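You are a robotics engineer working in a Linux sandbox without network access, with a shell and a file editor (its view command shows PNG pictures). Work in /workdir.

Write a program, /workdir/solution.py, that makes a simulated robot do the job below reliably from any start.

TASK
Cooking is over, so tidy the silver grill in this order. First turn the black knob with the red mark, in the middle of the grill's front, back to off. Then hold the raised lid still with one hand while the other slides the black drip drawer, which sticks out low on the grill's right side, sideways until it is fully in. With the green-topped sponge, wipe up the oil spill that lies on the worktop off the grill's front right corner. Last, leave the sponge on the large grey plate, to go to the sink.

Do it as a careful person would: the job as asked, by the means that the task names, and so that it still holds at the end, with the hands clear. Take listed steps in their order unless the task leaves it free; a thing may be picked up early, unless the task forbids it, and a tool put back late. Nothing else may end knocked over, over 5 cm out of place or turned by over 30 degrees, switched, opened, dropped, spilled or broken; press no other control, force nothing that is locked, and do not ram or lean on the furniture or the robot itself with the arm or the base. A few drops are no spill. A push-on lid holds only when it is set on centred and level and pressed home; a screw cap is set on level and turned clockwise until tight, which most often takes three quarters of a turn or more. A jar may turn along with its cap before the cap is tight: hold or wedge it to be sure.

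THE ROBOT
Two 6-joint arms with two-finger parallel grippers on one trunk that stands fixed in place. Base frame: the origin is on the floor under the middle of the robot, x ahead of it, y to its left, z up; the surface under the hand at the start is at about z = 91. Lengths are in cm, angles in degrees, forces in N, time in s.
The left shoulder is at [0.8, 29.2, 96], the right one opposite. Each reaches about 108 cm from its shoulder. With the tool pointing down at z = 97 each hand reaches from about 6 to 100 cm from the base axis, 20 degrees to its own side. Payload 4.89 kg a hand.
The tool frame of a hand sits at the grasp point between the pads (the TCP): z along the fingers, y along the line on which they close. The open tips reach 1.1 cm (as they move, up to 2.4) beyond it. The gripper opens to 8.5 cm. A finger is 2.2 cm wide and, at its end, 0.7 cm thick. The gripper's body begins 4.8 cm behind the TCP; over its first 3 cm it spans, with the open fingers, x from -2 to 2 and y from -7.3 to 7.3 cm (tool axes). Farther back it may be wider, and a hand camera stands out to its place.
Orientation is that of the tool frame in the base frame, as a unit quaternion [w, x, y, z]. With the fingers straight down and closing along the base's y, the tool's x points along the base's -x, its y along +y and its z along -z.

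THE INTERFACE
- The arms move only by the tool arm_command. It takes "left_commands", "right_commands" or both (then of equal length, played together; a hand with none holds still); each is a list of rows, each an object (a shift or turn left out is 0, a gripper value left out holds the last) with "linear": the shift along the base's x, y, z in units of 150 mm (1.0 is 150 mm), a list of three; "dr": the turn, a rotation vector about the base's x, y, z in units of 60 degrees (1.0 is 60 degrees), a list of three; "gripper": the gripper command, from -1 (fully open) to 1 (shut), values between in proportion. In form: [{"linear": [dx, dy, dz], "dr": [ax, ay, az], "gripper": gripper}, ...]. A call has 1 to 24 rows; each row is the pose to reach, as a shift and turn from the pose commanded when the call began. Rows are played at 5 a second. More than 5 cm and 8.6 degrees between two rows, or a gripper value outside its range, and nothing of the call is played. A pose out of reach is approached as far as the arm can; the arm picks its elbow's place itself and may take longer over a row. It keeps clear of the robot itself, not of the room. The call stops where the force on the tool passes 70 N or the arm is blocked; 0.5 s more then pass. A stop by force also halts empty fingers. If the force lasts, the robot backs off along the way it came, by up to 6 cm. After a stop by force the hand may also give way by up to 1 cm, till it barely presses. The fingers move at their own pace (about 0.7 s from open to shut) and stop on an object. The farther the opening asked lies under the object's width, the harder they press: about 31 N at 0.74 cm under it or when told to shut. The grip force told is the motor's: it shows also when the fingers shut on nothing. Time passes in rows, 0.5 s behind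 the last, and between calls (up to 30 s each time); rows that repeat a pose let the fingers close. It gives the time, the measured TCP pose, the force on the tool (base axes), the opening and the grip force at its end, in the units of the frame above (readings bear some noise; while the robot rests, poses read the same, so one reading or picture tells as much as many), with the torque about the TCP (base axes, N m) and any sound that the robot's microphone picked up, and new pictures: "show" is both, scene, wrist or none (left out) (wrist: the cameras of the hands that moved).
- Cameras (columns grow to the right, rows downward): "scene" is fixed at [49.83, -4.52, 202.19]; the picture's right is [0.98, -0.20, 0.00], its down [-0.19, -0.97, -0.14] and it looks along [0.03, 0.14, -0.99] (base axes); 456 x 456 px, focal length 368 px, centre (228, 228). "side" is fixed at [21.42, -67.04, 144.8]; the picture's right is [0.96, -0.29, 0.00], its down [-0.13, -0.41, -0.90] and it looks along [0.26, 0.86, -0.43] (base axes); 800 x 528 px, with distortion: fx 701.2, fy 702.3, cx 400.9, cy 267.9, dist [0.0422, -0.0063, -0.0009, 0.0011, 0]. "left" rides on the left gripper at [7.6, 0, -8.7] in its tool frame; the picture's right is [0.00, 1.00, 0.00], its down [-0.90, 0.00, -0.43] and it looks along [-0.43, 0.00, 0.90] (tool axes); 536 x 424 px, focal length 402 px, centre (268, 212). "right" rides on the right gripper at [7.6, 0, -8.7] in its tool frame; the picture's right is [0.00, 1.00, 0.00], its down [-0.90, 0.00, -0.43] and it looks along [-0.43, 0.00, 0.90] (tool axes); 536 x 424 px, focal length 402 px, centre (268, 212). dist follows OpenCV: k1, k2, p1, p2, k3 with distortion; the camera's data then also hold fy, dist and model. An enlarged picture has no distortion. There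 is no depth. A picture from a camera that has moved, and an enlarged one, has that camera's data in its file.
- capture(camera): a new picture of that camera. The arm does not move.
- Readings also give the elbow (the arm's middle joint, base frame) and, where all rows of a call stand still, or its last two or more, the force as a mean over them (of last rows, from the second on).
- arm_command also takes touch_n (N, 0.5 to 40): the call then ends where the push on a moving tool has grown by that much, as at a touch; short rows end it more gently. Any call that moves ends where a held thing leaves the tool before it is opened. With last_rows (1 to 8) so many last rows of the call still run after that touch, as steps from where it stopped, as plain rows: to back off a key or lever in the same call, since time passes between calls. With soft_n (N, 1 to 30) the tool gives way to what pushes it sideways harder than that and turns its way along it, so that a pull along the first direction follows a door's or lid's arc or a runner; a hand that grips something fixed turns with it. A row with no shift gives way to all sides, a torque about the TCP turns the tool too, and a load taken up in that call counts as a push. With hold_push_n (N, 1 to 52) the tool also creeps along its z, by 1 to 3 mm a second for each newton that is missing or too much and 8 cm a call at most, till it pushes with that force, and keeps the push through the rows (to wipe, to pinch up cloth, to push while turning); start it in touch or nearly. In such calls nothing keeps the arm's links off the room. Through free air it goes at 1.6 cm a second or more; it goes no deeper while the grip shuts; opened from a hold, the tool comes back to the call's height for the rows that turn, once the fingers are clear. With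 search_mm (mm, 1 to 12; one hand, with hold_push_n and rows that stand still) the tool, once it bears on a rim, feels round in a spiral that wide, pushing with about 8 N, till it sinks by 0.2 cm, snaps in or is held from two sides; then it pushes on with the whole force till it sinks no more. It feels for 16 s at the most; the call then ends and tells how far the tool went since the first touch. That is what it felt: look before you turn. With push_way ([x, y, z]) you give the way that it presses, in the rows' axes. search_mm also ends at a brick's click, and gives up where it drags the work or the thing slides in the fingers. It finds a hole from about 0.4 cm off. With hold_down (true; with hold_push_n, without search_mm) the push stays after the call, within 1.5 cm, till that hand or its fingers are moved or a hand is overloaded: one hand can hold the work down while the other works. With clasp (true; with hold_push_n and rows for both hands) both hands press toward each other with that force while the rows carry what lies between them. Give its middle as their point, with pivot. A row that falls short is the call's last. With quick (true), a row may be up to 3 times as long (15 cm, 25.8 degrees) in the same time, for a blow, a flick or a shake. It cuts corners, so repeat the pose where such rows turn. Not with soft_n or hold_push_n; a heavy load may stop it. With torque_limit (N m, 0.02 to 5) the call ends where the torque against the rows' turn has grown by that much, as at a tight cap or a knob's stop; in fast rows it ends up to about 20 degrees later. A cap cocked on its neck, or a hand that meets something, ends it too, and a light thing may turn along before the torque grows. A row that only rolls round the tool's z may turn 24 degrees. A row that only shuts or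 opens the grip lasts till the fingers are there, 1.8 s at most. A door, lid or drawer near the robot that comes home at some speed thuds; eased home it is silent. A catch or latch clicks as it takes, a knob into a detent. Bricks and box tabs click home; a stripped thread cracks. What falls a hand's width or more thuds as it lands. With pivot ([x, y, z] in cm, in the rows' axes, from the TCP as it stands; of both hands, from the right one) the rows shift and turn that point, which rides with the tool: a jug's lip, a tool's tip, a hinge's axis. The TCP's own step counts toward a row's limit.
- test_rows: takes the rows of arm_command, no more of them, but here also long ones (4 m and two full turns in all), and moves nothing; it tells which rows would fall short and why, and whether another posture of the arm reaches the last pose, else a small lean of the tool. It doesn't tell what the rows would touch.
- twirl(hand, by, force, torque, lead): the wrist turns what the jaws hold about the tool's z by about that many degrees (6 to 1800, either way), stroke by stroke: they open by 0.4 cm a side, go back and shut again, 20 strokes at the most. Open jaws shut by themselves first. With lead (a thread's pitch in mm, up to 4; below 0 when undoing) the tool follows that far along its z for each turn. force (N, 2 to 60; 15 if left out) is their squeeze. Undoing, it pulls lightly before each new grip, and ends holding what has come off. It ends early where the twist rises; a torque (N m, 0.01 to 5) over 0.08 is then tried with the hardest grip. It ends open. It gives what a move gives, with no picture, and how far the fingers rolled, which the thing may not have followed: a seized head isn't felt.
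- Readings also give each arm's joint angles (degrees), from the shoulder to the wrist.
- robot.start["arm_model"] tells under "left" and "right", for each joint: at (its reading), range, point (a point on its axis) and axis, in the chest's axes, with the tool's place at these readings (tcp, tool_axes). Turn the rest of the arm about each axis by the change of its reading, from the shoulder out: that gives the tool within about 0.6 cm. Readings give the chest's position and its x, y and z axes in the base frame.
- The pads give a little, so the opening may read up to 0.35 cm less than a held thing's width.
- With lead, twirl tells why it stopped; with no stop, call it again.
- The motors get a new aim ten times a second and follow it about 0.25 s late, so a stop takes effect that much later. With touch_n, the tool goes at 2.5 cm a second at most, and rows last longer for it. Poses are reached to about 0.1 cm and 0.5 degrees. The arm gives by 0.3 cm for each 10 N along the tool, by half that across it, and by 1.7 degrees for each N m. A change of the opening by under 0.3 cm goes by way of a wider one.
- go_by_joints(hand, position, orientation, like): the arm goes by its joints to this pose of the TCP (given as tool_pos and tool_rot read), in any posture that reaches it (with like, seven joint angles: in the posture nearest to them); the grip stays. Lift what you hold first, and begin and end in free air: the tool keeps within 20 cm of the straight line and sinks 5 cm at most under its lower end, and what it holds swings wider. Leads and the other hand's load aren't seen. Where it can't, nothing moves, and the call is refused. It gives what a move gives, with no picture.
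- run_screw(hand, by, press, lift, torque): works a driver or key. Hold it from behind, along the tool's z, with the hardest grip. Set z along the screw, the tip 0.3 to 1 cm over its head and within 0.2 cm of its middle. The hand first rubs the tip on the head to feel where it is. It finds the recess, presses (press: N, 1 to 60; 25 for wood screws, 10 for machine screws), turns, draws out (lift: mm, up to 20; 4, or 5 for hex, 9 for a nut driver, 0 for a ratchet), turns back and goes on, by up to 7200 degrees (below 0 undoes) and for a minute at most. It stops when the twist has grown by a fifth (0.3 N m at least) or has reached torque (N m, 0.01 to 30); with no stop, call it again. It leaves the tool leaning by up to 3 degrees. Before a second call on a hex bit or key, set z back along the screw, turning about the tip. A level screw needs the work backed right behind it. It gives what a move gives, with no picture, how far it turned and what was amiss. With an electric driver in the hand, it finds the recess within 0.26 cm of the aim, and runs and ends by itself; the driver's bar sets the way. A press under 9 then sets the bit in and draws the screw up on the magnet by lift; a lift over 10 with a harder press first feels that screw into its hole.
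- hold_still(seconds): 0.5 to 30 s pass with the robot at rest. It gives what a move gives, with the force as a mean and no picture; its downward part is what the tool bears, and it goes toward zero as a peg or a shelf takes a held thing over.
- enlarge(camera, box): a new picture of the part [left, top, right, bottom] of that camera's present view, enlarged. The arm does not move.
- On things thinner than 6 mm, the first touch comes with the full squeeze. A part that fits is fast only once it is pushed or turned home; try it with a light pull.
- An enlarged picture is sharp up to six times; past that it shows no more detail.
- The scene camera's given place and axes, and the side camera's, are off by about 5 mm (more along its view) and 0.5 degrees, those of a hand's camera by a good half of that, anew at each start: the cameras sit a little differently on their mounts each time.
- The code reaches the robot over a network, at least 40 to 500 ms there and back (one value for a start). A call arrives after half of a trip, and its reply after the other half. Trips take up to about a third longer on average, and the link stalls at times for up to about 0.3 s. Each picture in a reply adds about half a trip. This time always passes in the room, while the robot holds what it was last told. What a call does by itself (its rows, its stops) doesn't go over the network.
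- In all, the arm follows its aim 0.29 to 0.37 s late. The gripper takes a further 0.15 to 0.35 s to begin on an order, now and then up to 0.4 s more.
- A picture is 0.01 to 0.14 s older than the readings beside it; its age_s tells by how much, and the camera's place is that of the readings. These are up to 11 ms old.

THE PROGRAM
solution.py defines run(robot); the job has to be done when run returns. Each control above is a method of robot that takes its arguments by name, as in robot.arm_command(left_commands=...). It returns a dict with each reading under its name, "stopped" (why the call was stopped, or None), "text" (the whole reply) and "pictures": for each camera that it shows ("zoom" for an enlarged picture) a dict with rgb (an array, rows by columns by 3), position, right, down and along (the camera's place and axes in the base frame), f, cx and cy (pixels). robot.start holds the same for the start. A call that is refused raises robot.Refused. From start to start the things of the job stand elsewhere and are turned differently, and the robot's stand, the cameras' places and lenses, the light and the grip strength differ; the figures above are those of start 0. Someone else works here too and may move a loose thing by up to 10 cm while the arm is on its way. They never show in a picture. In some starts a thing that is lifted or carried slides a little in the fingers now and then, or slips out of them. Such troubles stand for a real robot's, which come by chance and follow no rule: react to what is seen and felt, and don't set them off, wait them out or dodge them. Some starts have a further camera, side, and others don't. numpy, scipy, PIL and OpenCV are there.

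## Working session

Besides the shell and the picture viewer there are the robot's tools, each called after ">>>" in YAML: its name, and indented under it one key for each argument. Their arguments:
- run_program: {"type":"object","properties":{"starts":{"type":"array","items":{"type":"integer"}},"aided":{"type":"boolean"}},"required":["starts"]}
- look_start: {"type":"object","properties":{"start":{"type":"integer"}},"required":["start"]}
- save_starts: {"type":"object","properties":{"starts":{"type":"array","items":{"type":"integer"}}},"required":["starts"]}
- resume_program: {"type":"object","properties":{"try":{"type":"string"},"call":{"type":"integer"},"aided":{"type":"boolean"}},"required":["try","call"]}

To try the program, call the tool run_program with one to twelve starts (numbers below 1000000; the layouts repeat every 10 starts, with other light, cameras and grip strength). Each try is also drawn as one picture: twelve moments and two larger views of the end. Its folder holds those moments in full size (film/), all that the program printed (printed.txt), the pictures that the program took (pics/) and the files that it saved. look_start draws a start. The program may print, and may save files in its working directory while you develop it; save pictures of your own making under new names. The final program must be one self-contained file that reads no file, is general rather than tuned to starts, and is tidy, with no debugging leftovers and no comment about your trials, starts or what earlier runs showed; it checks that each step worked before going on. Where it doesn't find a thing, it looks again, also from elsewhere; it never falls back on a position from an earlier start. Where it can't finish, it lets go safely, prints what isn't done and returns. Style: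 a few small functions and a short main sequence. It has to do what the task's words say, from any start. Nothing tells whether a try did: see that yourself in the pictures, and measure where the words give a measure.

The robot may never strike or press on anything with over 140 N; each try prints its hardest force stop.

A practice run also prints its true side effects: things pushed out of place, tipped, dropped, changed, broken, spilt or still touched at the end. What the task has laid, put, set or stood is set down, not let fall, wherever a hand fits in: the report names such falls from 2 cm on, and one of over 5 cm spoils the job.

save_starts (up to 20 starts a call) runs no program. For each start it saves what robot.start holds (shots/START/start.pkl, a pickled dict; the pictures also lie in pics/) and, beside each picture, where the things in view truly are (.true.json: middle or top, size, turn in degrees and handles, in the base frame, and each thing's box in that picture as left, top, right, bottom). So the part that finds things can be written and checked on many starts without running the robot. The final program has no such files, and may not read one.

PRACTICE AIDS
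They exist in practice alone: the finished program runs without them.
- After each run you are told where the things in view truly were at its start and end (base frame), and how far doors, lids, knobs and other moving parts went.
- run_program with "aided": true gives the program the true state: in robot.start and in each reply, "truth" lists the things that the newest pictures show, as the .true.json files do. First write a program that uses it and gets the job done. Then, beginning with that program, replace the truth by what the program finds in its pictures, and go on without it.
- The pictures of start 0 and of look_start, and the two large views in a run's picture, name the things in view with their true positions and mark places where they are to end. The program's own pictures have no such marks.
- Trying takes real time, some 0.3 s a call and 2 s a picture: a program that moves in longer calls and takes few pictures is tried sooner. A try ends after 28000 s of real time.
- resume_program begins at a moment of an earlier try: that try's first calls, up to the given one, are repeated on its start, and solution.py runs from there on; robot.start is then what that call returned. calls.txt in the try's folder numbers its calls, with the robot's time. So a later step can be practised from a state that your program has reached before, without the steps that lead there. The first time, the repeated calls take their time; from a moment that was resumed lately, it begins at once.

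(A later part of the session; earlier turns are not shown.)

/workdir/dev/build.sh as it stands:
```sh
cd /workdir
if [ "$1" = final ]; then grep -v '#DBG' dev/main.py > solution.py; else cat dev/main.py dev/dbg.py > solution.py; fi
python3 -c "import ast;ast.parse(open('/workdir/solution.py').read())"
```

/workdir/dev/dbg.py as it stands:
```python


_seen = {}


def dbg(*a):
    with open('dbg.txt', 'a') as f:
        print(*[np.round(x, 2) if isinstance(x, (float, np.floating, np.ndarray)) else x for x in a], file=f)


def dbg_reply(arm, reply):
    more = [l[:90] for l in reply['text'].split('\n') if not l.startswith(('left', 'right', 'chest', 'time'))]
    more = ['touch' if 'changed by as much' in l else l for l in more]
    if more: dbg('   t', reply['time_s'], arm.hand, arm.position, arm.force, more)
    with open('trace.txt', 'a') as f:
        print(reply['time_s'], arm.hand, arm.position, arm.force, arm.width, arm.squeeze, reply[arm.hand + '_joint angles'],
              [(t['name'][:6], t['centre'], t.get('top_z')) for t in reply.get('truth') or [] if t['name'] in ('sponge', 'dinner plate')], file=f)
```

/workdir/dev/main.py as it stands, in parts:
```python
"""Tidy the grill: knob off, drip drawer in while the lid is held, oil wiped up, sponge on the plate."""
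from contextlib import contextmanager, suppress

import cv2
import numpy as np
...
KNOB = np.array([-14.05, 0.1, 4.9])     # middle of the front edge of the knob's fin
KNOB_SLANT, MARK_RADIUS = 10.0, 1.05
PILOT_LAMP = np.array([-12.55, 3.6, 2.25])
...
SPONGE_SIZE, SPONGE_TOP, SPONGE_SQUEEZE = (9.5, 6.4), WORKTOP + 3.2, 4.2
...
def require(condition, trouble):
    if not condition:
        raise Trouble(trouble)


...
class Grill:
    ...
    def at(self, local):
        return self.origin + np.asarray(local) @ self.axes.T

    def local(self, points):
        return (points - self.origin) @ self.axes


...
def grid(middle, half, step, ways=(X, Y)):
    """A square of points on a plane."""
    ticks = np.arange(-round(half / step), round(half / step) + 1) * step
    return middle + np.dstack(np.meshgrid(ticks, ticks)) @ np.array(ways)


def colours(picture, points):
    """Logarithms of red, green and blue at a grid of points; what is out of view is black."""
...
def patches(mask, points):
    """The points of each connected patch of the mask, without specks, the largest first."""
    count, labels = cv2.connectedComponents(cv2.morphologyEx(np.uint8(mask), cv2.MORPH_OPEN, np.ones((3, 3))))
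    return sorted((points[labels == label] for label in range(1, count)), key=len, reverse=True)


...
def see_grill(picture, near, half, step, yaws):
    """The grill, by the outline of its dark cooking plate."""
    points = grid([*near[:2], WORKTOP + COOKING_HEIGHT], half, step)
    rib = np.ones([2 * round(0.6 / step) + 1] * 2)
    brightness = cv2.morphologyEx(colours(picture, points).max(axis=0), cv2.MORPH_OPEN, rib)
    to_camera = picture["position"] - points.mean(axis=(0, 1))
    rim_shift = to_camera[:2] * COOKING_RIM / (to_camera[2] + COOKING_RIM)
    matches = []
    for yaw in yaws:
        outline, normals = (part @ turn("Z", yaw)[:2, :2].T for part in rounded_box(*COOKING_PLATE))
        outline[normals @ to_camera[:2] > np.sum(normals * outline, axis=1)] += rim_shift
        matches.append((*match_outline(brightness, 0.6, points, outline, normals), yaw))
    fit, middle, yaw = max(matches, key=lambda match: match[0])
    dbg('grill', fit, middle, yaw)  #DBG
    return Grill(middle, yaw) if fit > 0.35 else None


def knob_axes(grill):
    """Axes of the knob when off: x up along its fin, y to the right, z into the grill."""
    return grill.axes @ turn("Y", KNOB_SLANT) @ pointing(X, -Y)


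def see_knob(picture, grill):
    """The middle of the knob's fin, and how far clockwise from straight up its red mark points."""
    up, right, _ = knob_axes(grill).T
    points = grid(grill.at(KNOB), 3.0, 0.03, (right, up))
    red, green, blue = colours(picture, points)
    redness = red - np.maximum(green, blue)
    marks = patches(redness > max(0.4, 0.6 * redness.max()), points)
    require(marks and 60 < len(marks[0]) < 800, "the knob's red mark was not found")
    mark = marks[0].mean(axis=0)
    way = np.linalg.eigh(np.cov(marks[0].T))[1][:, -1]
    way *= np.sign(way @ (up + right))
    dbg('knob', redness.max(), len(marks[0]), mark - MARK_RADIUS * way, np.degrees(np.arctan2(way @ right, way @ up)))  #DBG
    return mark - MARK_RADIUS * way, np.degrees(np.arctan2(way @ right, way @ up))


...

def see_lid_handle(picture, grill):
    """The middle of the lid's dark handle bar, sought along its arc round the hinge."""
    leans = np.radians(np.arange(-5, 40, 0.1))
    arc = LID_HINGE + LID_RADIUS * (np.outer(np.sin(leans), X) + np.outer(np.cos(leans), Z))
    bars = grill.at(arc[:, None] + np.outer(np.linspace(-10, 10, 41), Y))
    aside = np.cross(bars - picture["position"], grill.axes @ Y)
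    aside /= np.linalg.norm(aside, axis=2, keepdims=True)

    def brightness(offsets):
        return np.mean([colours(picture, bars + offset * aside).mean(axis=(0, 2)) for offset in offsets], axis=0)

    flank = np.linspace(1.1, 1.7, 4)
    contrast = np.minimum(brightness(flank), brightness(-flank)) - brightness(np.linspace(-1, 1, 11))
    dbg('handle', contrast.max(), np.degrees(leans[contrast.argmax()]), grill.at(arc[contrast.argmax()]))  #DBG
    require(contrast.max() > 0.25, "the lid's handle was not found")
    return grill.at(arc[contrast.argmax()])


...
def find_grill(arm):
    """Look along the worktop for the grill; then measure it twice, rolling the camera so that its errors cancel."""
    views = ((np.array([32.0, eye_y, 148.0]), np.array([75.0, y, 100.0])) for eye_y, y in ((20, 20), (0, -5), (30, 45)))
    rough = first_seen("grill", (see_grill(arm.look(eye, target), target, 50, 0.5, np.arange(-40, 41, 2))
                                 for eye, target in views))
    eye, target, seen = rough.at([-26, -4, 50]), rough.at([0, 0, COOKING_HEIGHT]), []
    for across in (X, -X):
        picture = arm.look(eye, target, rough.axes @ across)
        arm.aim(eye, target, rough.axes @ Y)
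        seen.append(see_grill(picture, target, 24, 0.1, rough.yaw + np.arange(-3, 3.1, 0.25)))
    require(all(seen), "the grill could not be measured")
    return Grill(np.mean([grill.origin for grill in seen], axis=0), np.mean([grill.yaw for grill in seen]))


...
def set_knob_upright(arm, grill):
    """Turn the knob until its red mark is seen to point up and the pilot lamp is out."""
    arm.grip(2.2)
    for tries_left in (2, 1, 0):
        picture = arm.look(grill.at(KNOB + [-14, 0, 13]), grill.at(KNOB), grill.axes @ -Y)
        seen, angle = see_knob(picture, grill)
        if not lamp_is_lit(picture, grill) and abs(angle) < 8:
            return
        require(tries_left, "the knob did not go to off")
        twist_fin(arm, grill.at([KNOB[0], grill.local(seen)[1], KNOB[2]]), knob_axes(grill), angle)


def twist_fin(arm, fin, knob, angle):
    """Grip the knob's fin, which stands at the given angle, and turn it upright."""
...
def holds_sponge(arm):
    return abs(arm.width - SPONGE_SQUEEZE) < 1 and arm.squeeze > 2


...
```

View /workdir/pics/a.png

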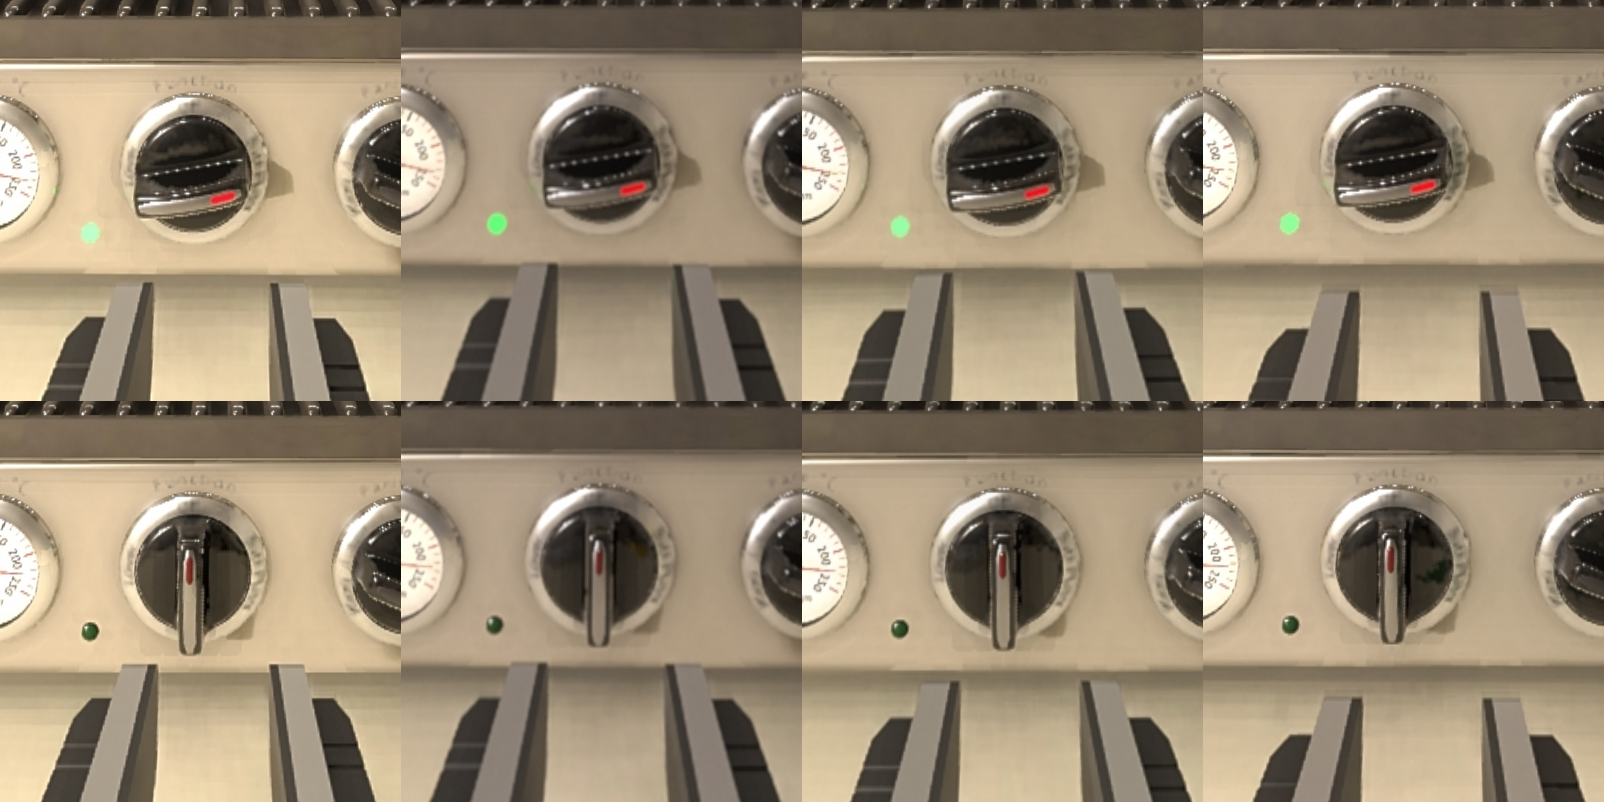

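```bash
cd /workdir && python3 - <<'E'
s=open('dev/main.py').read()
def rep(a,b):
    global s
    assert s.count(a)==1,(a,s.count(a)); s=s.replace(a,b)
rep('from contextlib import contextmanager, suppress\n','from contextlib import contextmanager, suppress\nfrom itertools import product\n')
rep('''    for yaw in yaws:
        outline, normals''','''    for yaw, scale in product(yaws, (0.99, 1, 1.01, 1.02)):
        outline, normals''')
rep('points, outline, normals), yaw))','points, scale * outline, normals), yaw))')
rep('target, 24, 0.1, rough.yaw','target, 24, 0.15, rough.yaw')
a=s.index('def see_knob('); b=s.index('def see_lid_handle(')
s=s[:a]+'''def see_knob_angle(picture, grill):
    """How far clockwise from straight up the red mark on the knob's fin points."""
    up, right, _ = knob_axes(grill).T
    points = grid(grill.at(KNOB), 3.0, 0.03, (right, up))
    red, green, blue = colours(picture, points)
    redness = red - np.maximum(green, blue)
    marks = patches(redness > max(0.4, 0.6 * redness.max()), points)
    require(marks and 30 < len(marks[0]) < 800, "the knob's red mark was not found")
    way = np.linalg.eigh(np.cov(marks[0].T))[1][:, -1]
    way *= np.sign(way @ (up + right))
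    dbg('knob', redness.max(), len(marks[0]), marks[0].mean(axis=0) - 1.05 * way, np.degrees(np.arctan2(way @ right, way @ up)))  #DBG
    return np.degrees(np.arctan2(way @ right, way @ up))


def lamp_is_lit(picture, grill):
    """Whether the pilot lamp is both greener and brighter than the steel round it."""
    red, green, _ = colours(picture, grid(grill.at(PILOT_LAMP), 1.5, 0.05, knob_axes(grill).T[:2]))
    dbg('lamp', np.sum((green - red > np.median(green - red) + 0.12) & (green > np.median(green))))  #DBG
    return np.sum((green - red > np.median(green - red) + 0.12) & (green > np.median(green))) > 50


'''+s[b:]
rep('KNOB_SLANT, MARK_RADIUS = 10.0, 1.05','KNOB_SLANT = 10.0')
rep('seen, angle = see_knob(picture, grill)','angle = see_knob_angle(picture, grill)')
rep('twist_fin(arm, grill.at([KNOB[0], grill.local(seen)[1], KNOB[2]]), knob_axes(grill), angle)','twist_fin(arm, grill.at(KNOB), knob_axes(grill), angle)')
rep('abs(arm.width - SPONGE_SQUEEZE) < 1 and','abs(arm.width - SPONGE_SQUEEZE) < 1.5 and')
open('dev/main.py','w').write(s)
E
sh dev/build.sh; grep -h -A3 drawer runs/012_*/dbg.txt | grep -v grip| head -30; grep -h heard runs/012_*/dbg.txt
```

```text
drawer True 0.76 [-0.3 -1.8 -1.6] [76.24 -0.12 93.98]
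--
drawer True 0.21 [-0.2 -2.1  0.2] [85.83  9.83 94.06]
--
drawer True 0.35 [ 0.2 -0.9 -3.2] [70.69 -5.04 93.88]
--
drawer True 1.14 [ 0.3 -2.3 -1.3] [74.74  4.95 93.94]
TROUBLE the drawer did not go fully in
grill 0.79 [ 75.    24.   100.75] 0
grill 0.46 [ 75.2   24.4  100.75] 0.25
--
drawer True 0.55 [ 0.7 -1.3 -1.4] [75.53  4.87 93.99]
   t 47.6 left [59.69 20.63 96.51] [ 0.6 -4.6 -0.3] ['heard: click']
   t 107.3 right [76.24 -0.12 93.98] [-0.3 -1.8 -1.6] ['heard: thud', 'touch']
   t 50.9 left [69.8  30.66 96.77] [-0.5  3.2  0.1] ['heard: click']
   t 46.4 left [54.78 15.64 96.54] [-2.4 -1.   0.6] ['heard: click']
   t 90.8 left [59.75 25.65 96.07] [-3.  -3.8 -1.1] ['heard: click']
   t 157.5 right [74.74  4.95 93.94] [ 0.3 -2.3 -1.3] ['heard: thud', 'touch']
```

>>> run_program:
  starts: [20,21,22,23,24,25,26,27,28,29,10,11]
  aided: true

```text
start 20: the program ran to its end; ended at 290 s after 146 calls; force stops 0; side effects: none; picture: runs/014_start20/film.png
truly, at the start (base frame, cm): function dial middle [57.2, 15.1, 95.7], turned to 80.5 degrees (shut 0.0, open 80.0); grill lid middle [90.1, 15.0, 120.4], turned to 90.0 degrees (shut 0.0, open 90.0); drip drawer middle [72.0, -5.2, 92.9], slid to 9.0 (shut 0.0, open 9.5); sponge middle [43.0, 6.4, 92.6]; dinner plate middle [37.0, 31.0, 92.2], turned -90.0 degrees
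truly, at the end (base frame, cm): function dial middle [57.2, 15.1, 95.7], turned to 0.1 degrees (shut 0.0, open 80.0); grill lid middle [90.1, 15.0, 120.4], turned to 90.0 degrees (shut 0.0, open 90.0); drip drawer middle [72.0, 3.8, 92.9], slid to 0.0 (shut 0.0, open 9.5); sponge middle [36.9, 30.1, 93.2]; dinner plate middle [37.0, 31.0, 92.2], turned -90.0 degrees
truly, parts that move: function dial turns from 0 (shut) to 80 (open) degrees: 80.5 at the start, 0.1 to 80.5 on the way, 0.1 at the end; grill lid turns from 0 (shut) to 90 (open) degrees: 90 at the start, 90 to 90 on the way, 90 at the end; drip drawer slides from 0 (shut) to 95 (open) mm: 90 at the start, -0 to 90 on the way, 0 at the end; heat dial turns from 0 (shut) to 216 (open) degrees: 216 at the start, 216 to 216 on the way, 216 at the end; upper grill plate turns from 0 (shut) to 21 (open) degrees: 3.7 at the start, 1.4 to 3.7 on the way, 1.4 at the end; kettle switch turns from 0 (shut) to 14 (open) degrees: 0 at the start, 0 to 0 on the way, 0 at the end; wall cupboard light button slides from 0 (shut) to 2 (open) mm: -0 at the start, -0 to -0 on the way, -0 at the end; kettle lid turns from 0 (shut) to 82 (open) degrees: -0 at the start, -0 to -0 on the way, -0 at the end
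The grill is tidy.

start 21: the program ran to its end; ended at 278 s after 130 calls; force stops 0; side effects: none; picture: runs/014_start21/film.png
truly, at the start (base frame, cm): function dial middle [57.2, 15.1, 95.7], turned to 80.5 degrees (shut 0.0, open 80.0); grill lid middle [90.1, 15.0, 120.4], turned to 90.0 degrees (shut 0.0, open 90.0); drip drawer middle [72.0, -5.2, 92.9], slid to 9.0 (shut 0.0, open 9.5); sponge middle [34.2, 1.5, 92.6]; dinner plate middle [37.0, 31.0, 92.2], turned -90.0 degrees
truly, at the end (base frame, cm): function dial middle [57.2, 15.1, 95.7], turned to 0.1 degrees (shut 0.0, open 80.0); grill lid middle [90.1, 15.0, 120.4], turned to 90.0 degrees (shut 0.0, open 90.0); drip drawer middle [72.0, 3.8, 92.9], slid to 0.0 (shut 0.0, open 9.5); sponge middle [36.8, 31.6, 93.2]; dinner plate middle [37.0, 31.0, 92.2], turned -90.0 degrees
truly, parts that move: function dial turns from 0 (shut) to 80 (open) degrees: 80.5 at the start, 0.1 to 80.5 on the way, 0.1 at the end; grill lid turns from 0 (shut) to 90 (open) degrees: 90 at the start, 89.8 to 90 on the way, 90 at the end; drip drawer slides from 0 (shut) to 95 (open) mm: 90 at the start, -0 to 90 on the way, 0 at the end; heat dial turns from 0 (shut) to 216 (open) degrees: 216 at the start, 216 to 216 on the way, 216 at the end; upper grill plate turns from 0 (shut) to 21 (open) degrees: 3.7 at the start, 1.2 to 3.7 on the way, 1.2 at the end; middle cabinet drawer slides from 0 (shut) to 475 (open) mm: 0 at the start, 0 to 0 on the way, 0 at the end; kettle switch turns from 0 (shut) to 14 (open) degrees: 0 at the start, 0 to 0 on the way, 0 at the end; kettle lid turns from 0 (shut) to 82 (open) degrees: -0 at the start, -0 to -0 on the way, -0 at the end
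The grill is tidy.

start 22: the program ran to its end; ended at 283 s after 128 calls; force stops 0; side effects: none; picture: runs/014_start22/film.png
truly, at the start (base frame, cm): function dial middle [57.2, 15.1, 95.7], turned to 80.5 degrees (shut 0.0, open 80.0); grill lid middle [90.1, 15.0, 120.4], turned to 90.0 degrees (shut 0.0, open 90.0); drip drawer middle [72.0, -5.2, 92.9], slid to 9.0 (shut 0.0, open 9.5); sponge middle [34.4, 2.2, 92.6]; dinner plate middle [37.0, 31.0, 92.2], turned -90.0 degrees
truly, at the end (base frame, cm): function dial middle [57.2, 15.1, 95.7], turned to -0.0 degrees (shut 0.0, open 80.0); grill lid middle [90.1, 15.0, 120.4], turned to 90.0 degrees (shut 0.0, open 90.0); drip drawer middle [72.0, 3.8, 92.9], slid to 0.0 (shut 0.0, open 9.5); sponge middle [36.9, 31.2, 93.2]; dinner plate middle [37.0, 31.0, 92.2], turned -90.0 degrees
truly, parts that move: function dial turns from 0 (shut) to 80 (open) degrees: 80.5 at the start, -0.1 to 80.5 on the way, -0 at the end; grill lid turns from 0 (shut) to 90 (open) degrees: 90 at the start, 90 to 90 on the way, 90 at the end; drip drawer slides from 0 (shut) to 95 (open) mm: 90 at the start, -0 to 90 on the way, 0 at the end; heat dial turns from 0 (shut) to 216 (open) degrees: 216 at the start, 216 to 216 on the way, 216 at the end; upper grill plate turns from 0 (shut) to 21 (open) degrees: 3.7 at the start, 1.3 to 3.7 on the way, 1.3 at the end; kettle lid turns from 0 (shut) to 82 (open) degrees: -0 at the start, -0 to -0 on the way, -0 at the end; left wall cupboard door turns from 0 (shut) to 108 (open) degrees: 0 at the start, 0 to 0 on the way, 0 at the end
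The grill is tidy.

start 23: the program ran to its end; ended at 281 s after 128 calls; force stops 0; side effects: none; picture: runs/014_start23/film.png
truly, at the start (base frame, cm): function dial middle [62.2, 20.1, 95.7], turned to 80.5 degrees (shut 0.0, open 80.0); grill lid middle [95.1, 20.0, 120.4], turned to 90.0 degrees (shut 0.0, open 90.0); drip drawer middle [77.0, -0.2, 92.9], slid to 9.0 (shut 0.0, open 9.5); sponge middle [45.0, 5.7, 92.6]; dinner plate middle [38.9, 49.6, 92.2], turned -91.0 degrees
truly, at the end (base frame, cm): function dial middle [62.2, 20.1, 95.7], turned to -0.1 degrees (shut 0.0, open 80.0); grill lid middle [95.1, 20.0, 120.4], turned to 90.0 degrees (shut 0.0, open 90.0); drip drawer middle [77.0, 8.8, 92.9], slid to 0.0 (shut 0.0, open 9.5); sponge middle [38.9, 50.7, 93.2]; dinner plate middle [38.9, 49.6, 92.2], turned -91.0 degrees
truly, parts that move: function dial turns from 0 (shut) to 80 (open) degrees: 80.5 at the start, -0.8 to 80.5 on the way, -0.1 at the end; grill lid turns from 0 (shut) to 90 (open) degrees: 90 at the start, 90 to 90 on the way, 90 at the end; drip drawer slides from 0 (shut) to 95 (open) mm: 90 at the start, -0 to 90 on the way, 0 at the end; heat dial turns from 0 (shut) to 216 (open) degrees: 216 at the start, 216 to 216 on the way, 216 at the end; upper grill plate turns from 0 (shut) to 21 (open) degrees: 3.7 at the start, 1.2 to 3.7 on the way, 1.2 at the end; top right drawer unit drawer slides from 0 (shut) to 475 (open) mm: 0 at the start, 0 to 0 on the way, 0 at the end; middle cabinet drawer slides from 0 (shut) to 475 (open) mm: 0 at the start, 0 to 0 on the way, 0 at the end; second right drawer unit drawer slides from 0 (shut) to 475 (open) mm: 0 at the start, 0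 to 0 on the way, 0 at the end
The grill is tidy.

start 24: the program ran to its end; ended at 315 s after 129 calls; force stops 0; side effects: none; picture: runs/014_start24/film.png
truly, at the start (base frame, cm): function dial middle [57.2, 15.1, 95.7], turned to 80.5 degrees (shut 0.0, open 80.0); grill lid middle [90.1, 15.0, 120.4], turned to 90.0 degrees (shut 0.0, open 90.0); drip drawer middle [72.0, -5.2, 92.9], slid to 9.0 (shut 0.0, open 9.5); sponge middle [39.4, 2.4, 92.6]; dinner plate middle [33.5, 29.7, 92.2], turned -92.0 degrees; heat dial middle [57.2, 8.0, 95.6], turned to 216.0 degrees (shut 0.0, open 216.0)
truly, at the end (base frame, cm): function dial middle [57.2, 15.1, 95.7], turned to 0.0 degrees (shut 0.0, open 80.0); grill lid middle [90.1, 15.0, 120.4], turned to 90.0 degrees (shut 0.0, open 90.0); drip drawer middle [72.0, 3.8, 92.9], slid to 0.0 (shut 0.0, open 9.5); sponge middle [33.3, 29.8, 93.2]; dinner plate middle [33.5, 29.7, 92.2], turned -92.0 degrees
truly, parts that move: function dial turns from 0 (shut) to 80 (open) degrees: 80.5 at the start, 0 to 80.5 on the way, 0 at the end; grill lid turns from 0 (shut) to 90 (open) degrees: 90 at the start, 90 to 90 on the way, 90 at the end; drip drawer slides from 0 (shut) to 95 (open) mm: 90 at the start, -0 to 90 on the way, 0 at the end; heat dial turns from 0 (shut) to 216 (open) degrees: 216 at the start, 216 to 216 on the way, 216 at the end; upper grill plate turns from 0 (shut) to 21 (open) degrees: 3.7 at the start, 1 to 3.7 on the way, 1 at the end; kettle switch turns from 0 (shut) to 14 (open) degrees: 0 at the start, 0 to 0 on the way, 0 at the end; kettle lid turns from 0 (shut) to 82 (open) degrees: -0 at the start, -0 to -0 on the way, -0 at the end; left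 wall cupboard door turns from 0 (shut) to 108 (open) degrees: 0 at the start, 0 to 0 on the way, 0 at the end
The grill is tidy.

start 25: the program ran to its end; ended at 275 s after 129 calls; force stops 0; side effects: none; picture: runs/014_start25/film.png
truly, at the start (base frame, cm): function dial middle [72.2, 30.1, 95.7], turned to 80.5 degrees (shut 0.0, open 80.0); grill lid middle [105.1, 30.0, 120.4], turned to 90.0 degrees (shut 0.0, open 90.0); drip drawer middle [87.0, 9.8, 92.9], slid to 9.0 (shut 0.0, open 9.5); sponge middle [53.5, 18.9, 92.6]; dinner plate middle [47.3, 48.1, 92.2], turned -171.0 degrees
truly, at the end (base frame, cm): function dial middle [72.2, 30.1, 95.7], turned to 0.1 degrees (shut 0.0, open 80.0); grill lid middle [105.1, 30.0, 120.4], turned to 90.0 degrees (shut 0.0, open 90.0); drip drawer middle [87.0, 18.8, 92.9], slid to 0.0 (shut 0.0, open 9.5); sponge middle [47.8, 48.2, 93.2]; dinner plate middle [47.3, 48.1, 92.2], turned -171.0 degrees
truly, parts that move: function dial turns from 0 (shut) to 80 (open) degrees: 80.5 at the start, 0.1 to 80.5 on the way, 0.1 at the end; grill lid turns from 0 (shut) to 90 (open) degrees: 90 at the start, 90 to 90 on the way, 90 at the end; drip drawer slides from 0 (shut) to 95 (open) mm: 90 at the start, -0 to 90 on the way, 0 at the end; heat dial turns from 0 (shut) to 216 (open) degrees: 216 at the start, 216 to 216 on the way, 216 at the end; upper grill plate turns from 0 (shut) to 21 (open) degrees: 3.7 at the start, 1.3 to 3.7 on the way, 1.3 at the end; kettle switch turns from 0 (shut) to 14 (open) degrees: 0 at the start, 0 to 0 on the way, 0 at the end; kettle lid turns from 0 (shut) to 82 (open) degrees: -0 at the start, -0 to -0 on the way, -0 at the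 end; left wall cupboard door turns from 0 (shut) to 108 (open) degrees: 0 at the start, 0 to 0 on the way, 0 at the end
The grill is tidy.

start 26: the program ran to its end; ended at 262 s after 129 calls; force stops 0; side effects: none; picture: runs/014_start26/film.png
truly, at the start (base frame, cm): function dial middle [57.2, 15.1, 95.7], turned to 80.5 degrees (shut 0.0, open 80.0); grill lid middle [90.1, 15.0, 120.4], turned to 90.0 degrees (shut 0.0, open 90.0); drip drawer middle [72.0, -5.2, 92.9], slid to 9.0 (shut 0.0, open 9.5); sponge middle [36.7, 1.8, 92.6]; dinner plate middle [32.2, 33.6, 92.2], turned -98.0 degrees
truly, at the end (base frame, cm): function dial middle [57.2, 15.1, 95.7], turned to 0.0 degrees (shut 0.0, open 80.0); grill lid middle [90.1, 15.0, 120.4], turned to 90.0 degrees (shut 0.0, open 90.0); drip drawer middle [72.0, 3.8, 92.9], slid to 0.0 (shut 0.0, open 9.5); sponge middle [32.6, 34.1, 93.2]; dinner plate middle [32.2, 33.6, 92.2], turned -98.0 degrees
truly, parts that move: function dial turns from 0 (shut) to 80 (open) degrees: 80.5 at the start, 0 to 80.5 on the way, 0 at the end; grill lid turns from 0 (shut) to 90 (open) degrees: 90 at the start, 90 to 90 on the way, 90 at the end; drip drawer slides from 0 (shut) to 95 (open) mm: 90 at the start, -0 to 90 on the way, 0 at the end; heat dial turns from 0 (shut) to 216 (open) degrees: 216 at the start, 216 to 216 on the way, 216 at the end; upper grill plate turns from 0 (shut) to 21 (open) degrees: 3.7 at the start, 1.4 to 3.7 on the way, 1.4 at the end; top right drawer unit drawer slides from 0 (shut) to 475 (open) mm: 0 at the start, 0 to 0 on the way, 0 at the end; middle cabinet drawer slides from 0 (shut) to 475 (open) mm: 0 at the start, 0 to 0 on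 the way, 0 at the end; kettle switch turns from 0 (shut) to 14 (open) degrees: 0 at the start, 0 to 0 on the way, 0 at the end
The grill is tidy.

start 27: the program ran to its end; ended at 318 s after 128 calls; force stops 0; side effects: none; picture: runs/014_start27/film.png
truly, at the start (base frame, cm): function dial middle [67.2, 25.1, 95.7], turned to 80.5 degrees (shut 0.0, open 80.0); grill lid middle [100.1, 25.0, 120.4], turned to 90.0 degrees (shut 0.0, open 90.0); drip drawer middle [82.0, 4.8, 92.9], slid to 9.0 (shut 0.0, open 9.5); sponge middle [47.1, 12.6, 92.6]; dinner plate middle [47.0, 41.0, 92.2], turned -90.0 degrees
truly, at the end (base frame, cm): function dial middle [67.2, 25.1, 95.7], turned to 0.0 degrees (shut 0.0, open 80.0); grill lid middle [100.1, 25.0, 120.4], turned to 90.0 degrees (shut 0.0, open 90.0); drip drawer middle [82.0, 13.8, 92.9], slid to 0.0 (shut 0.0, open 9.5); sponge middle [46.3, 41.6, 93.2]; dinner plate middle [47.0, 41.0, 92.2], turned -90.0 degrees
truly, parts that move: function dial turns from 0 (shut) to 80 (open) degrees: 80.5 at the start, 0 to 80.5 on the way, 0 at the end; grill lid turns from 0 (shut) to 90 (open) degrees: 90 at the start, 90 to 90 on the way, 90 at the end; drip drawer slides from 0 (shut) to 95 (open) mm: 90 at the start, -0 to 90 on the way, 0 at the end; heat dial turns from 0 (shut) to 216 (open) degrees: 216 at the start, 216 to 216 on the way, 216 at the end; upper grill plate turns from 0 (shut) to 21 (open) degrees: 3.7 at the start, 1.1 to 3.7 on the way, 1.1 at the end; kettle switch turns from 0 (shut) to 14 (open) degrees: 0 at the start, 0 to 0 on the way, 0 at the end; wall cupboard light button slides from 0 (shut) to 2 (open) mm: -0 at the start, -0 to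 -0 on the way, -0 at the end; kettle lid turns from 0 (shut) to 82 (open) degrees: -0 at the start, -0 to -0 on the way, -0 at the end
The grill is tidy.

start 28: the program ran to its end; ended at 353 s after 145 calls; force stops 0; side effects: none; picture: runs/014_start28/film.png
truly, at the start (base frame, cm): function dial middle [62.2, 25.1, 95.7], turned to 80.5 degrees (shut 0.0, open 80.0); grill lid middle [95.1, 25.0, 120.4], turned to 90.0 degrees (shut 0.0, open 90.0); drip drawer middle [77.0, 4.8, 92.9], slid to 9.0 (shut 0.0, open 9.5); sponge middle [51.6, 18.0, 92.6]; dinner plate middle [37.2, 53.5, 92.2], turned -90.0 degrees
truly, at the end (base frame, cm): function dial middle [62.2, 25.1, 95.7], turned to 0.0 degrees (shut 0.0, open 80.0); grill lid middle [95.1, 25.0, 120.4], turned to 90.0 degrees (shut 0.0, open 90.0); drip drawer middle [77.0, 13.8, 92.9], slid to 0.0 (shut 0.0, open 9.5); sponge middle [37.3, 53.3, 93.2]; dinner plate middle [37.2, 53.5, 92.2], turned -90.0 degrees
truly, parts that move: function dial turns from 0 (shut) to 80 (open) degrees: 80.5 at the start, 0 to 80.5 on the way, 0 at the end; grill lid turns from 0 (shut) to 90 (open) degrees: 90 at the start, 90 to 90 on the way, 90 at the end; drip drawer slides from 0 (shut) to 95 (open) mm: 90 at the start, -0 to 90 on the way, 0 at the end; heat dial turns from 0 (shut) to 216 (open) degrees: 216 at the start, 216 to 216 on the way, 216 at the end; upper grill plate turns from 0 (shut) to 21 (open) degrees: 3.7 at the start, 1 to 3.7 on the way, 1 at the end; kettle switch turns from 0 (shut) to 14 (open) degrees: 0 at the start, 0 to 0 on the way, 0 at the end; kettle lid turns from 0 (shut) to 82 (open) degrees: -0 at the start, -0 to -0 on the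 way, -0 at the end; left wall cupboard door turns from 0 (shut) to 108 (open) degrees: 0 at the start, 0 to 0 on the way, 0 at the end
The grill is tidy.

start 29: the program ran to its end; ended at 380 s after 168 calls; force stops 0; side effects: none; picture: runs/014_start29/film.png
truly, at the start (base frame, cm): function dial middle [57.2, 15.1, 95.7], turned to 80.5 degrees (shut 0.0, open 80.0); grill lid middle [90.1, 15.0, 120.4], turned to 90.0 degrees (shut 0.0, open 90.0); drip drawer middle [72.0, -5.2, 92.9], slid to 9.0 (shut 0.0, open 9.5); sponge middle [45.2, 8.3, 92.6]; dinner plate middle [37.0, 31.0, 92.2], turned -90.0 degrees; heat dial middle [57.2, 8.0, 95.6], turned to 216.0 degrees (shut 0.0, open 216.0)
truly, at the end (base frame, cm): function dial middle [57.2, 15.1, 95.7], turned to -0.0 degrees (shut 0.0, open 80.0); grill lid middle [90.1, 15.0, 120.4], turned to 90.0 degrees (shut 0.0, open 90.0); drip drawer middle [72.0, 3.8, 92.9], slid to 0.0 (shut 0.0, open 9.5); sponge middle [37.4, 30.1, 93.2]; dinner plate middle [37.0, 31.0, 92.2], turned -90.0 degrees
truly, parts that move: function dial turns from 0 (shut) to 80 (open) degrees: 80.5 at the start, -0 to 80.5 on the way, -0 at the end; grill lid turns from 0 (shut) to 90 (open) degrees: 90 at the start, 90 to 90 on the way, 90 at the end; drip drawer slides from 0 (shut) to 95 (open) mm: 90 at the start, -0 to 90 on the way, 0 at the end; heat dial turns from 0 (shut) to 216 (open) degrees: 216 at the start, 216 to 216 on the way, 216 at the end; upper grill plate turns from 0 (shut) to 21 (open) degrees: 3.7 at the start, 1.2 to 3.7 on the way, 1.2 at the end; kettle switch turns from 0 (shut) to 14 (open) degrees: 0 at the start, 0 to 0 on the way, 0 at the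 end; left wall cupboard door turns from 0 (shut) to 108 (open) degrees: 0 at the start, 0 to 0 on the way, 0 at the end; kettle lid turns from 0 (shut) to 82 (open) degrees: -0 at the start, -0 to -0 on the way, -0 at the end
Trouble: the lid's handle is not between the fingers
The grill is tidy.

start 10: the program ran to its end; ended at 360 s after 146 calls; force stops 0; side effects: none; picture: runs/014_start10/film.png
truly, at the start (base frame, cm): function dial middle [57.2, 15.1, 95.7], turned to 80.5 degrees (shut 0.0, open 80.0); grill lid middle [90.1, 15.0, 120.4], turned to 90.0 degrees (shut 0.0, open 90.0); drip drawer middle [72.0, -5.2, 92.9], slid to 9.0 (shut 0.0, open 9.5); sponge middle [43.0, 6.4, 92.6]; dinner plate middle [37.0, 31.0, 92.2], turned -90.0 degrees
truly, at the end (base frame, cm): function dial middle [57.2, 15.1, 95.7], turned to 0.0 degrees (shut 0.0, open 80.0); grill lid middle [90.1, 15.0, 120.4], turned to 90.0 degrees (shut 0.0, open 90.0); drip drawer middle [72.0, 3.8, 92.9], slid to 0.0 (shut 0.0, open 9.5); sponge middle [37.1, 30.7, 93.2]; dinner plate middle [37.0, 31.0, 92.2], turned -90.0 degrees
truly, parts that move: function dial turns from 0 (shut) to 80 (open) degrees: 80.5 at the start, 0 to 80.5 on the way, 0 at the end; grill lid turns from 0 (shut) to 90 (open) degrees: 90 at the start, 90 to 90 on the way, 90 at the end; drip drawer slides from 0 (shut) to 95 (open) mm: 90 at the start, -0 to 90 on the way, 0 at the end; heat dial turns from 0 (shut) to 216 (open) degrees: 216 at the start, 216 to 216 on the way, 216 at the end; upper grill plate turns from 0 (shut) to 21 (open) degrees: 3.7 at the start, 1 to 3.7 on the way, 1 at the end; kettle switch turns from 0 (shut) to 14 (open)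 degrees: 0 at the start, 0 to 0 on the way, 0 at the end; left wall cupboard door turns from 0 (shut) to 108 (open) degrees: 0 at the start, 0 to 0 on the way, 0 at the end; kettle lid turns from 0 (shut) to 82 (open) degrees: -0 at the start, -0 to -0 on the way, -0 at the end
The grill is tidy.

start 11: the program ran to its end; ended at 275 s after 129 calls; force stops 0; side effects: none; picture: runs/014_start11/film.png
truly, at the start (base frame, cm): function dial middle [57.2, 15.2, 95.7], turned to 80.5 degrees (shut 0.0, open 80.0); grill lid middle [90.1, 15.0, 120.4], turned to 90.0 degrees (shut 0.0, open 90.0); drip drawer middle [72.0, -5.2, 92.9], slid to 9.0 (shut 0.0, open 9.5); sponge middle [34.2, 1.5, 92.6]; dinner plate middle [37.0, 31.0, 92.2], turned -90.0 degrees
truly, at the end (base frame, cm): function dial middle [57.2, 15.2, 95.7], turned to -0.0 degrees (shut 0.0, open 80.0); grill lid middle [90.1, 15.0, 120.4], turned to 90.0 degrees (shut 0.0, open 90.0); drip drawer middle [72.0, 3.8, 92.9], slid to 0.0 (shut 0.0, open 9.5); sponge middle [36.6, 29.6, 93.2]; dinner plate middle [37.0, 31.0, 92.2], turned -90.0 degrees
truly, parts that move: function dial turns from 0 (shut) to 80 (open) degrees: 80.5 at the start, 0 to 80.5 on the way, -0 at the end; grill lid turns from 0 (shut) to 90 (open) degrees: 90 at the start, 90 to 90 on the way, 90 at the end; drip drawer slides from 0 (shut) to 95 (open) mm: 90 at the start, -0 to 90 on the way, 0 at the end; heat dial turns from 0 (shut) to 216 (open) degrees: 216 at the start, 216 to 216 on the way, 216 at the end; upper grill plate turns from 0 (shut) to 21 (open) degrees: 3.7 at the start, 1.3 to 3.7 on the way, 1.3 at the end; middle cabinet drawer slides from 0 (shut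) to 475 (open) mm: 0 at the start, 0 to 0 on the way, 0 at the end; kettle switch turns from 0 (shut) to 14 (open) degrees: 0 at the start, 0 to 0 on the way, 0 at the end; wall cupboard light button slides from 0 (shut) to 2 (open) mm: -0 at the start, -0 to -0 on the way, -0 at the end
The grill is tidy.
```

```bash
cd /workdir; for k in '^handle' '^drawer' '^knob depth' '^knob [0-9]' '^lamp' '^oil' '^plate' 'heard' ; do echo "== $k"; for r in runs/014_*; do echo "$(basename $r): $(grep -h "$k" $r/dbg.txt | sed 's/^[a-z ]*//' | cut -c1-70| tr -s ' ' | tr '\n' '|')"; done; done | cut -c1-230; grep -A8 '^handle' runs/014_start29/dbg.txt
```

```text
== ^handle
014_start10: 0.46 18.9 [ 93.23 14.78 131.43]|
014_start11: 0.5 20.8 [ 94.25 15.08 131.09]|
014_start20: 0.41 20.3 [ 94.05 14.95 131.18]|
014_start21: 0.5 20.1 [ 94.02 15. 131.22]|
014_start22: 0.43 20.2 [ 93.92 15. 131.2 ]|
014_start23: 0.45 20.9 [ 99.3 20.08 131.07]|
014_start24: 0.48 20.6 [ 94.12 14.9 131.12]|
014_start25: 0.47 19.2 [108.39 29.98 131.38]|
014_start26: 0.48 19.0 [ 93.36 14.98 131.42]|
014_start27: 0.42 19.2 [103.39 25.13 131.38]|
014_start28: 0.39 18.8 [ 98.26 24.92 131.45]|
014_start29: 0.4 6.8 [ 86.91 14.92 132.88]|0.4 20.2 [ 93.92 14.85 131.2 ]|
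== ^drawer
014_start10: True 0.11 [ 0.1 -2.3 -0.1] [70.32 -5.05 93.91]|
014_start11: True -0.13 [ 0.3 -3. -0.6] [70.75 -5.14 94.07]|
014_start20: True -0.03 [ 1.2 -3.2 -0.5] [70.7 -5.16 94.08]|
014_start21: True 0.0 [ 0.7 -2.2 -2.5] [70.74 -5.08 93.96]|
014_start22: True -0.03 [ 0.9 -2.2 -1.3] [70.65 -5.11 93.98]|
014_start23: True -0.1 [ 0.3 -3. -1.6] [75.68 -0.11 93.98]|
014_start24: True 0.04 [ 0.6 -3.2 -0.5] [70.61 -5.14 94. ]|
014_start25: True -0.07 [-1.5 -2.4 -0.7] [85.66 9.82 94.03]|
014_start26: True -0.04 [-0.4 -2.6 0.5] [70.65 -5.15 94.06]|
014_start27: True -0.1 [-0.4 -2.7 -2.4] [80.64 4.89 94.04]|
014_start28: True 0.08 [ 0.4 -1.1 -2. ] [75.74 4.92 93.92]|
014_start29: True 0.06 [ 1. -3.1 0.6] [70.6 -5.17 94.14]|
== ^knob depth
014_start10: 0.82 [-1. -0.5 0.6]|
014_start11: 0.66 [-1.2 -1.8 1.1]|
014_start20: 0.79 [-1. -0.6 0.8]|
014_start21: 0.58 [-0.5 -0.7 -0.1]|
014_start22: 0.72 [-0.9 0.1 0.4]|
014_start23: 0.78 [-1.6 -0.2 0.5]|
014_start24: 0.72 [-0.4 0.6 -0.3]|
014_start25: 0.68 [-0.1 1. 0. ]|
014_start26: 0.64 [-1.1 -0.6 -0.7]|
014_start27: 0.72 [-1.5 0.1 1.1]|
014_start28: 0.67 [-1.2 0.5 1.3]|
014_start29: 0.73 [-1.2 -0.9 0.4]|
== ^knob [0-9]
014_start10: 2.15 106 [56.13 15.18 95.48] 75.1|0.99 112 [56.13 15.19 95.51] 2.3|
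014_start11: 1.79 118 [56.41 15.29 96.08] 75.01|0.82 101 [56.42 15.31 96.14] 2.5|
014_start20: 1.93 103 [56.24 15.12 96. ] 74.17|0.92 91 [56.25 15.15 96.03] 2.33|
014_start21: 1.89 126 [56.46 15.26 95.94] 74.52|0.84 116 [56.46 15.31 95.98] 2.9|
014_start22: 1.6 123 [56.31 15.21 95.93] 75.27|0.83 76 [56.31 15.18 95.94] 0.64|
014_start23: 1.69 122 [61.27 20.34 96. ] 74.59|0.86 74 [61.28 20.31 96.07] 0.74|
014_start24: 1.98 112 [56.32 14.77 96.01] 74.89|0.86 105 [56.33 14.77 96.07] 1.41|
014_start25: 2.11 125 [71.3 30.11 95.6 ] 74.43|0.92 110 [71.31 30.13 95.69] 1.27|
014_start26: 1.83 135 [56.28 14.87 95.49] 74.32|0.9 123 [56.28 14.91 95.52] 2.19|
014_start27: 1.53 137 [66.23 25.13 95.62] 74.91|0.76 94 [66.23 25.16 95.67] 2.66|
014_start28: 1.72 120 [61.31 25.33 95.69] 74.79|0.7 77 [61.32 25.33 95.73] 0.97|
014_start29: 1.48 147 [56.3 14.98 95.92] 75.43|0.65 87 [56.31 14.97 95.96] 2.56|
== ^lamp
014_start10: 204|4|
014_start11: 198|1|
014_start20: 190|4|
014_start21: 206|1|
014_start22: 185|1|
014_start23: 184|1|
014_start24: 203|4|
014_start25: 215|6|
014_start26: 199|3|
014_start27: 204|0|
014_start28: 212|0|
014_start29: 195|1|
== ^oil
014_start10: [(33.9, [57.8, -19.1])]|[(33.5, [57.8, -19.2])]|[]|
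014_start11: [(36.1, [57.6, -19.4])]|[]|
014_start20: [(34.1, [57.6, -19.2])]|[(34.4, [57.6, -19.2])]|[]|
014_start21: [(35.1, [57.6, -18.7])]|[]|
014_start22: [(35.6, [57.9, -19.1])]|[]|
014_start23: [(34.8, [62.6, -13.7])]|[]|
014_start24: [(34.7, [57.5, -18.9])]|[]|
014_start25: [(32.4, [73.0, -3.9])]|[]|
014_start26: [(36.6, [58.3, -18.7])]|[]|
014_start27: [(35.6, [67.5, -8.7])]|[]|
014_start28: [(35.0, [62.7, -9.1])]|[(34.1, [62.7, -9.2])]|[]|
014_start29: [(37.7, [58.1, -19.2])]|[(38.6, [58.1, -19.2])]|[]|
== ^plate
014_start10: 0.81 [36.85 30.72 93.4 ]|0.81 [37.02 30.54 93.4 ]|0.74 [37.02 30.54 93.4 ]|0.81 [37.02 30.54 93.4 ]|
014_start11: 0.8 [36.58 30.08 93.4 ]|0.75 [36.58 30.48 93.4 ]|0.8 [36.58 30.48 93.4 ]|
014_start20: 0.79 [36.88 30.35 93.4 ]|0.79 [37.02 30.35 93.4 ]|0.74 [37.02 30.35 93.4 ]|0.79 [37.02 30.35 93.4 ]|
014_start21: 0.79 [36.7 31.6 93.4]|0.76 [36.7 31.6 93.4]|0.79 [36.7 31.6 93.4]|
014_start22: 0.77 [36.95 31.2 93.4 ]|0.74 [36.95 30.8 93.4 ]|0.77 [36.95 31.2 93.4 ]|
014_start23: 0.8 [38.78 50.68 93.4 ]|0.73 [38.78 50.68 93.4 ]|0.81 [38.78 50.68 93.4 ]|
014_start24: 0.71 [33.35 29.5 93.4 ]|0.65 [33.35 29.5 93.4 ]|0.7 [33.35 29.5 93.4 ]|
014_start25: 0.83 [47.92 48.18 93.4 ]|0.8 [47.92 48.18 93.4 ]|0.83 [47.92 48.18 93.4 ]|
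014_start26: 0.67 [32.6 33.98 93.4 ]|0.66 [33. 33.98 93.4 ]|0.68 [32.6 33.98 93.4 ]|
014_start27: 0.76 [46.49 41.6 93.4 ]|0.73 [46.89 41.6 93.4 ]|0.76 [46.89 41.6 93.4 ]|
014_start28: 0.79 [37.2 53.12 93.4 ]|0.79 [37.2 53.12 93.4 ]|0.77 [37.2 53.12 93.4 ]|0.8 [37.2 53.12 93.4 ]|
014_start29: 0.79 [37.35 30.72 93.4 ]|0.79 [37.35 30.65 93.4 ]|0.73 [37.35 30.65 93.4 ]|0.79 [37.35 30.65 93.4 ]|
== heard
014_start10: 114.3 left [54.78 15.63 96.61] [1.5 3.4 3.1] ['heard: click']|203.1 right [70.32 -5.05 93.91] [ 0.1 -2.3 -0.1] ['heard: thud', 'touc|
014_start11: 63.5 left [54.77 15.66 96.69] [-0.4 -0.8 3.1] ['heard: click']|142.2 right [70.75 -5.14 94.07] [ 0.3 -3. -0.6] ['heard: thud', 'touc|
014_start20: 92.6 left [54.8 15.63 96.7 ] [2. 3.7 3.6] ['heard: click']|165.5 right [70.7 -5.16 94.08] [ 1.2 -3.2 -0.5] ['heard: thud', 'touc|
014_start21: 64.9 left [54.77 15.63 96.65] [-1. 0.2 -0.2] ['heard: click']|
014_start22: 65.1 left [54.81 15.62 96.64] [1.2 2.3 3. ] ['heard: click']|145.5 right [70.65 -5.11 93.98] [ 0.9 -2.2 -1.3] ['heard: thud', 'touc|
014_start23: 66.1 left [59.8 20.64 96.57] [-1.5 -2.5 -0.1] ['heard: click']|
014_start24: 72.5 left [54.78 15.63 96.74] [1.3 2.8 2.6] ['heard: click']|
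014_start25: 65.0 left [69.82 30.62 96.7 ] [-1.8 2.7 1.6] ['heard: click']|
014_start26: 61.7 left [54.78 15.62 96.73] [0. 2.9 2.6] ['heard: click']|
014_start27: 74.1 left [64.78 25.63 96.65] [ 0.4 -0.6 -0.1] ['heard: click']|
014_start28: 110.3 left [59.74 25.64 96.64] [-3.7 3.1 0.4] ['heard: click']|198.6 right [75.74 4.92 93.92] [ 0.4 -1.1 -2. ] ['heard: thud', 'touc|
014_start29: 103.6 left [54.73 15.62 96.61] [-0.4 -0.8 -0.9] ['heard: click']|
handle 0.4 6.8 [ 86.91  14.92 132.88]
grip left 5.0 5.03 0.0 [-0.4  0.4 -0.3] [ 60.65  14.94 126.19]
grip left 0 0.0 22.4 [-0.6  0.3  0.3] [ 85.84  14.84 133.19]
grip left 5.0 5.02 0.1 [ 0.1 -0.1  0.7] [ 85.84  14.84 133.18]
TROUBLE the lid's handle is not between the fingers
grip left 8.5 8.54 0.0 [ 0.2  0.6 -0.8] [ 36.22  20.12 134.02]
grill 0.72 [ 70.5   15.   100.75] 0
grill 0.65 [ 70.5   15.   100.75] 0.0
grill 0.65 [ 70.2   14.7  100.75] 0.0
handle 0.4 20.2 [ 93.92  14.85 131.2 ]
grip left 5.0 5.05 0.1 [-0.1 -0.6 -0.5] [ 60.73  14.86 126.16]
grip left 0 2.16 27.9 [ 2.3 -0.7 -0.3] [ 92.86  14.86 131.45]
grip right 0 0.01 21.5 [-0.3 -0.5  0.2] [ 40.04 -34.11 138.03]
   t 238.2 right [70.6  -5.17 94.14] [ 1.  -3.1  0.6] ['touch']
drawer True 0.06 [ 1.  -3.1  0.6] [70.6  -5.17 94.14]
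grip right 8.5 8.51 0.0 [ 0.1  0.3 -0.7] [ 40.15 -33.5  137.88]
grip left 5.0 5.05 0.0 [0.2 0.9 0.8] [ 92.9   14.87 131.44]
grip left 8.5 8.49 0.1 [-0.6 -0.3 -0.2] [ 36.09  20.08 134.15]
```

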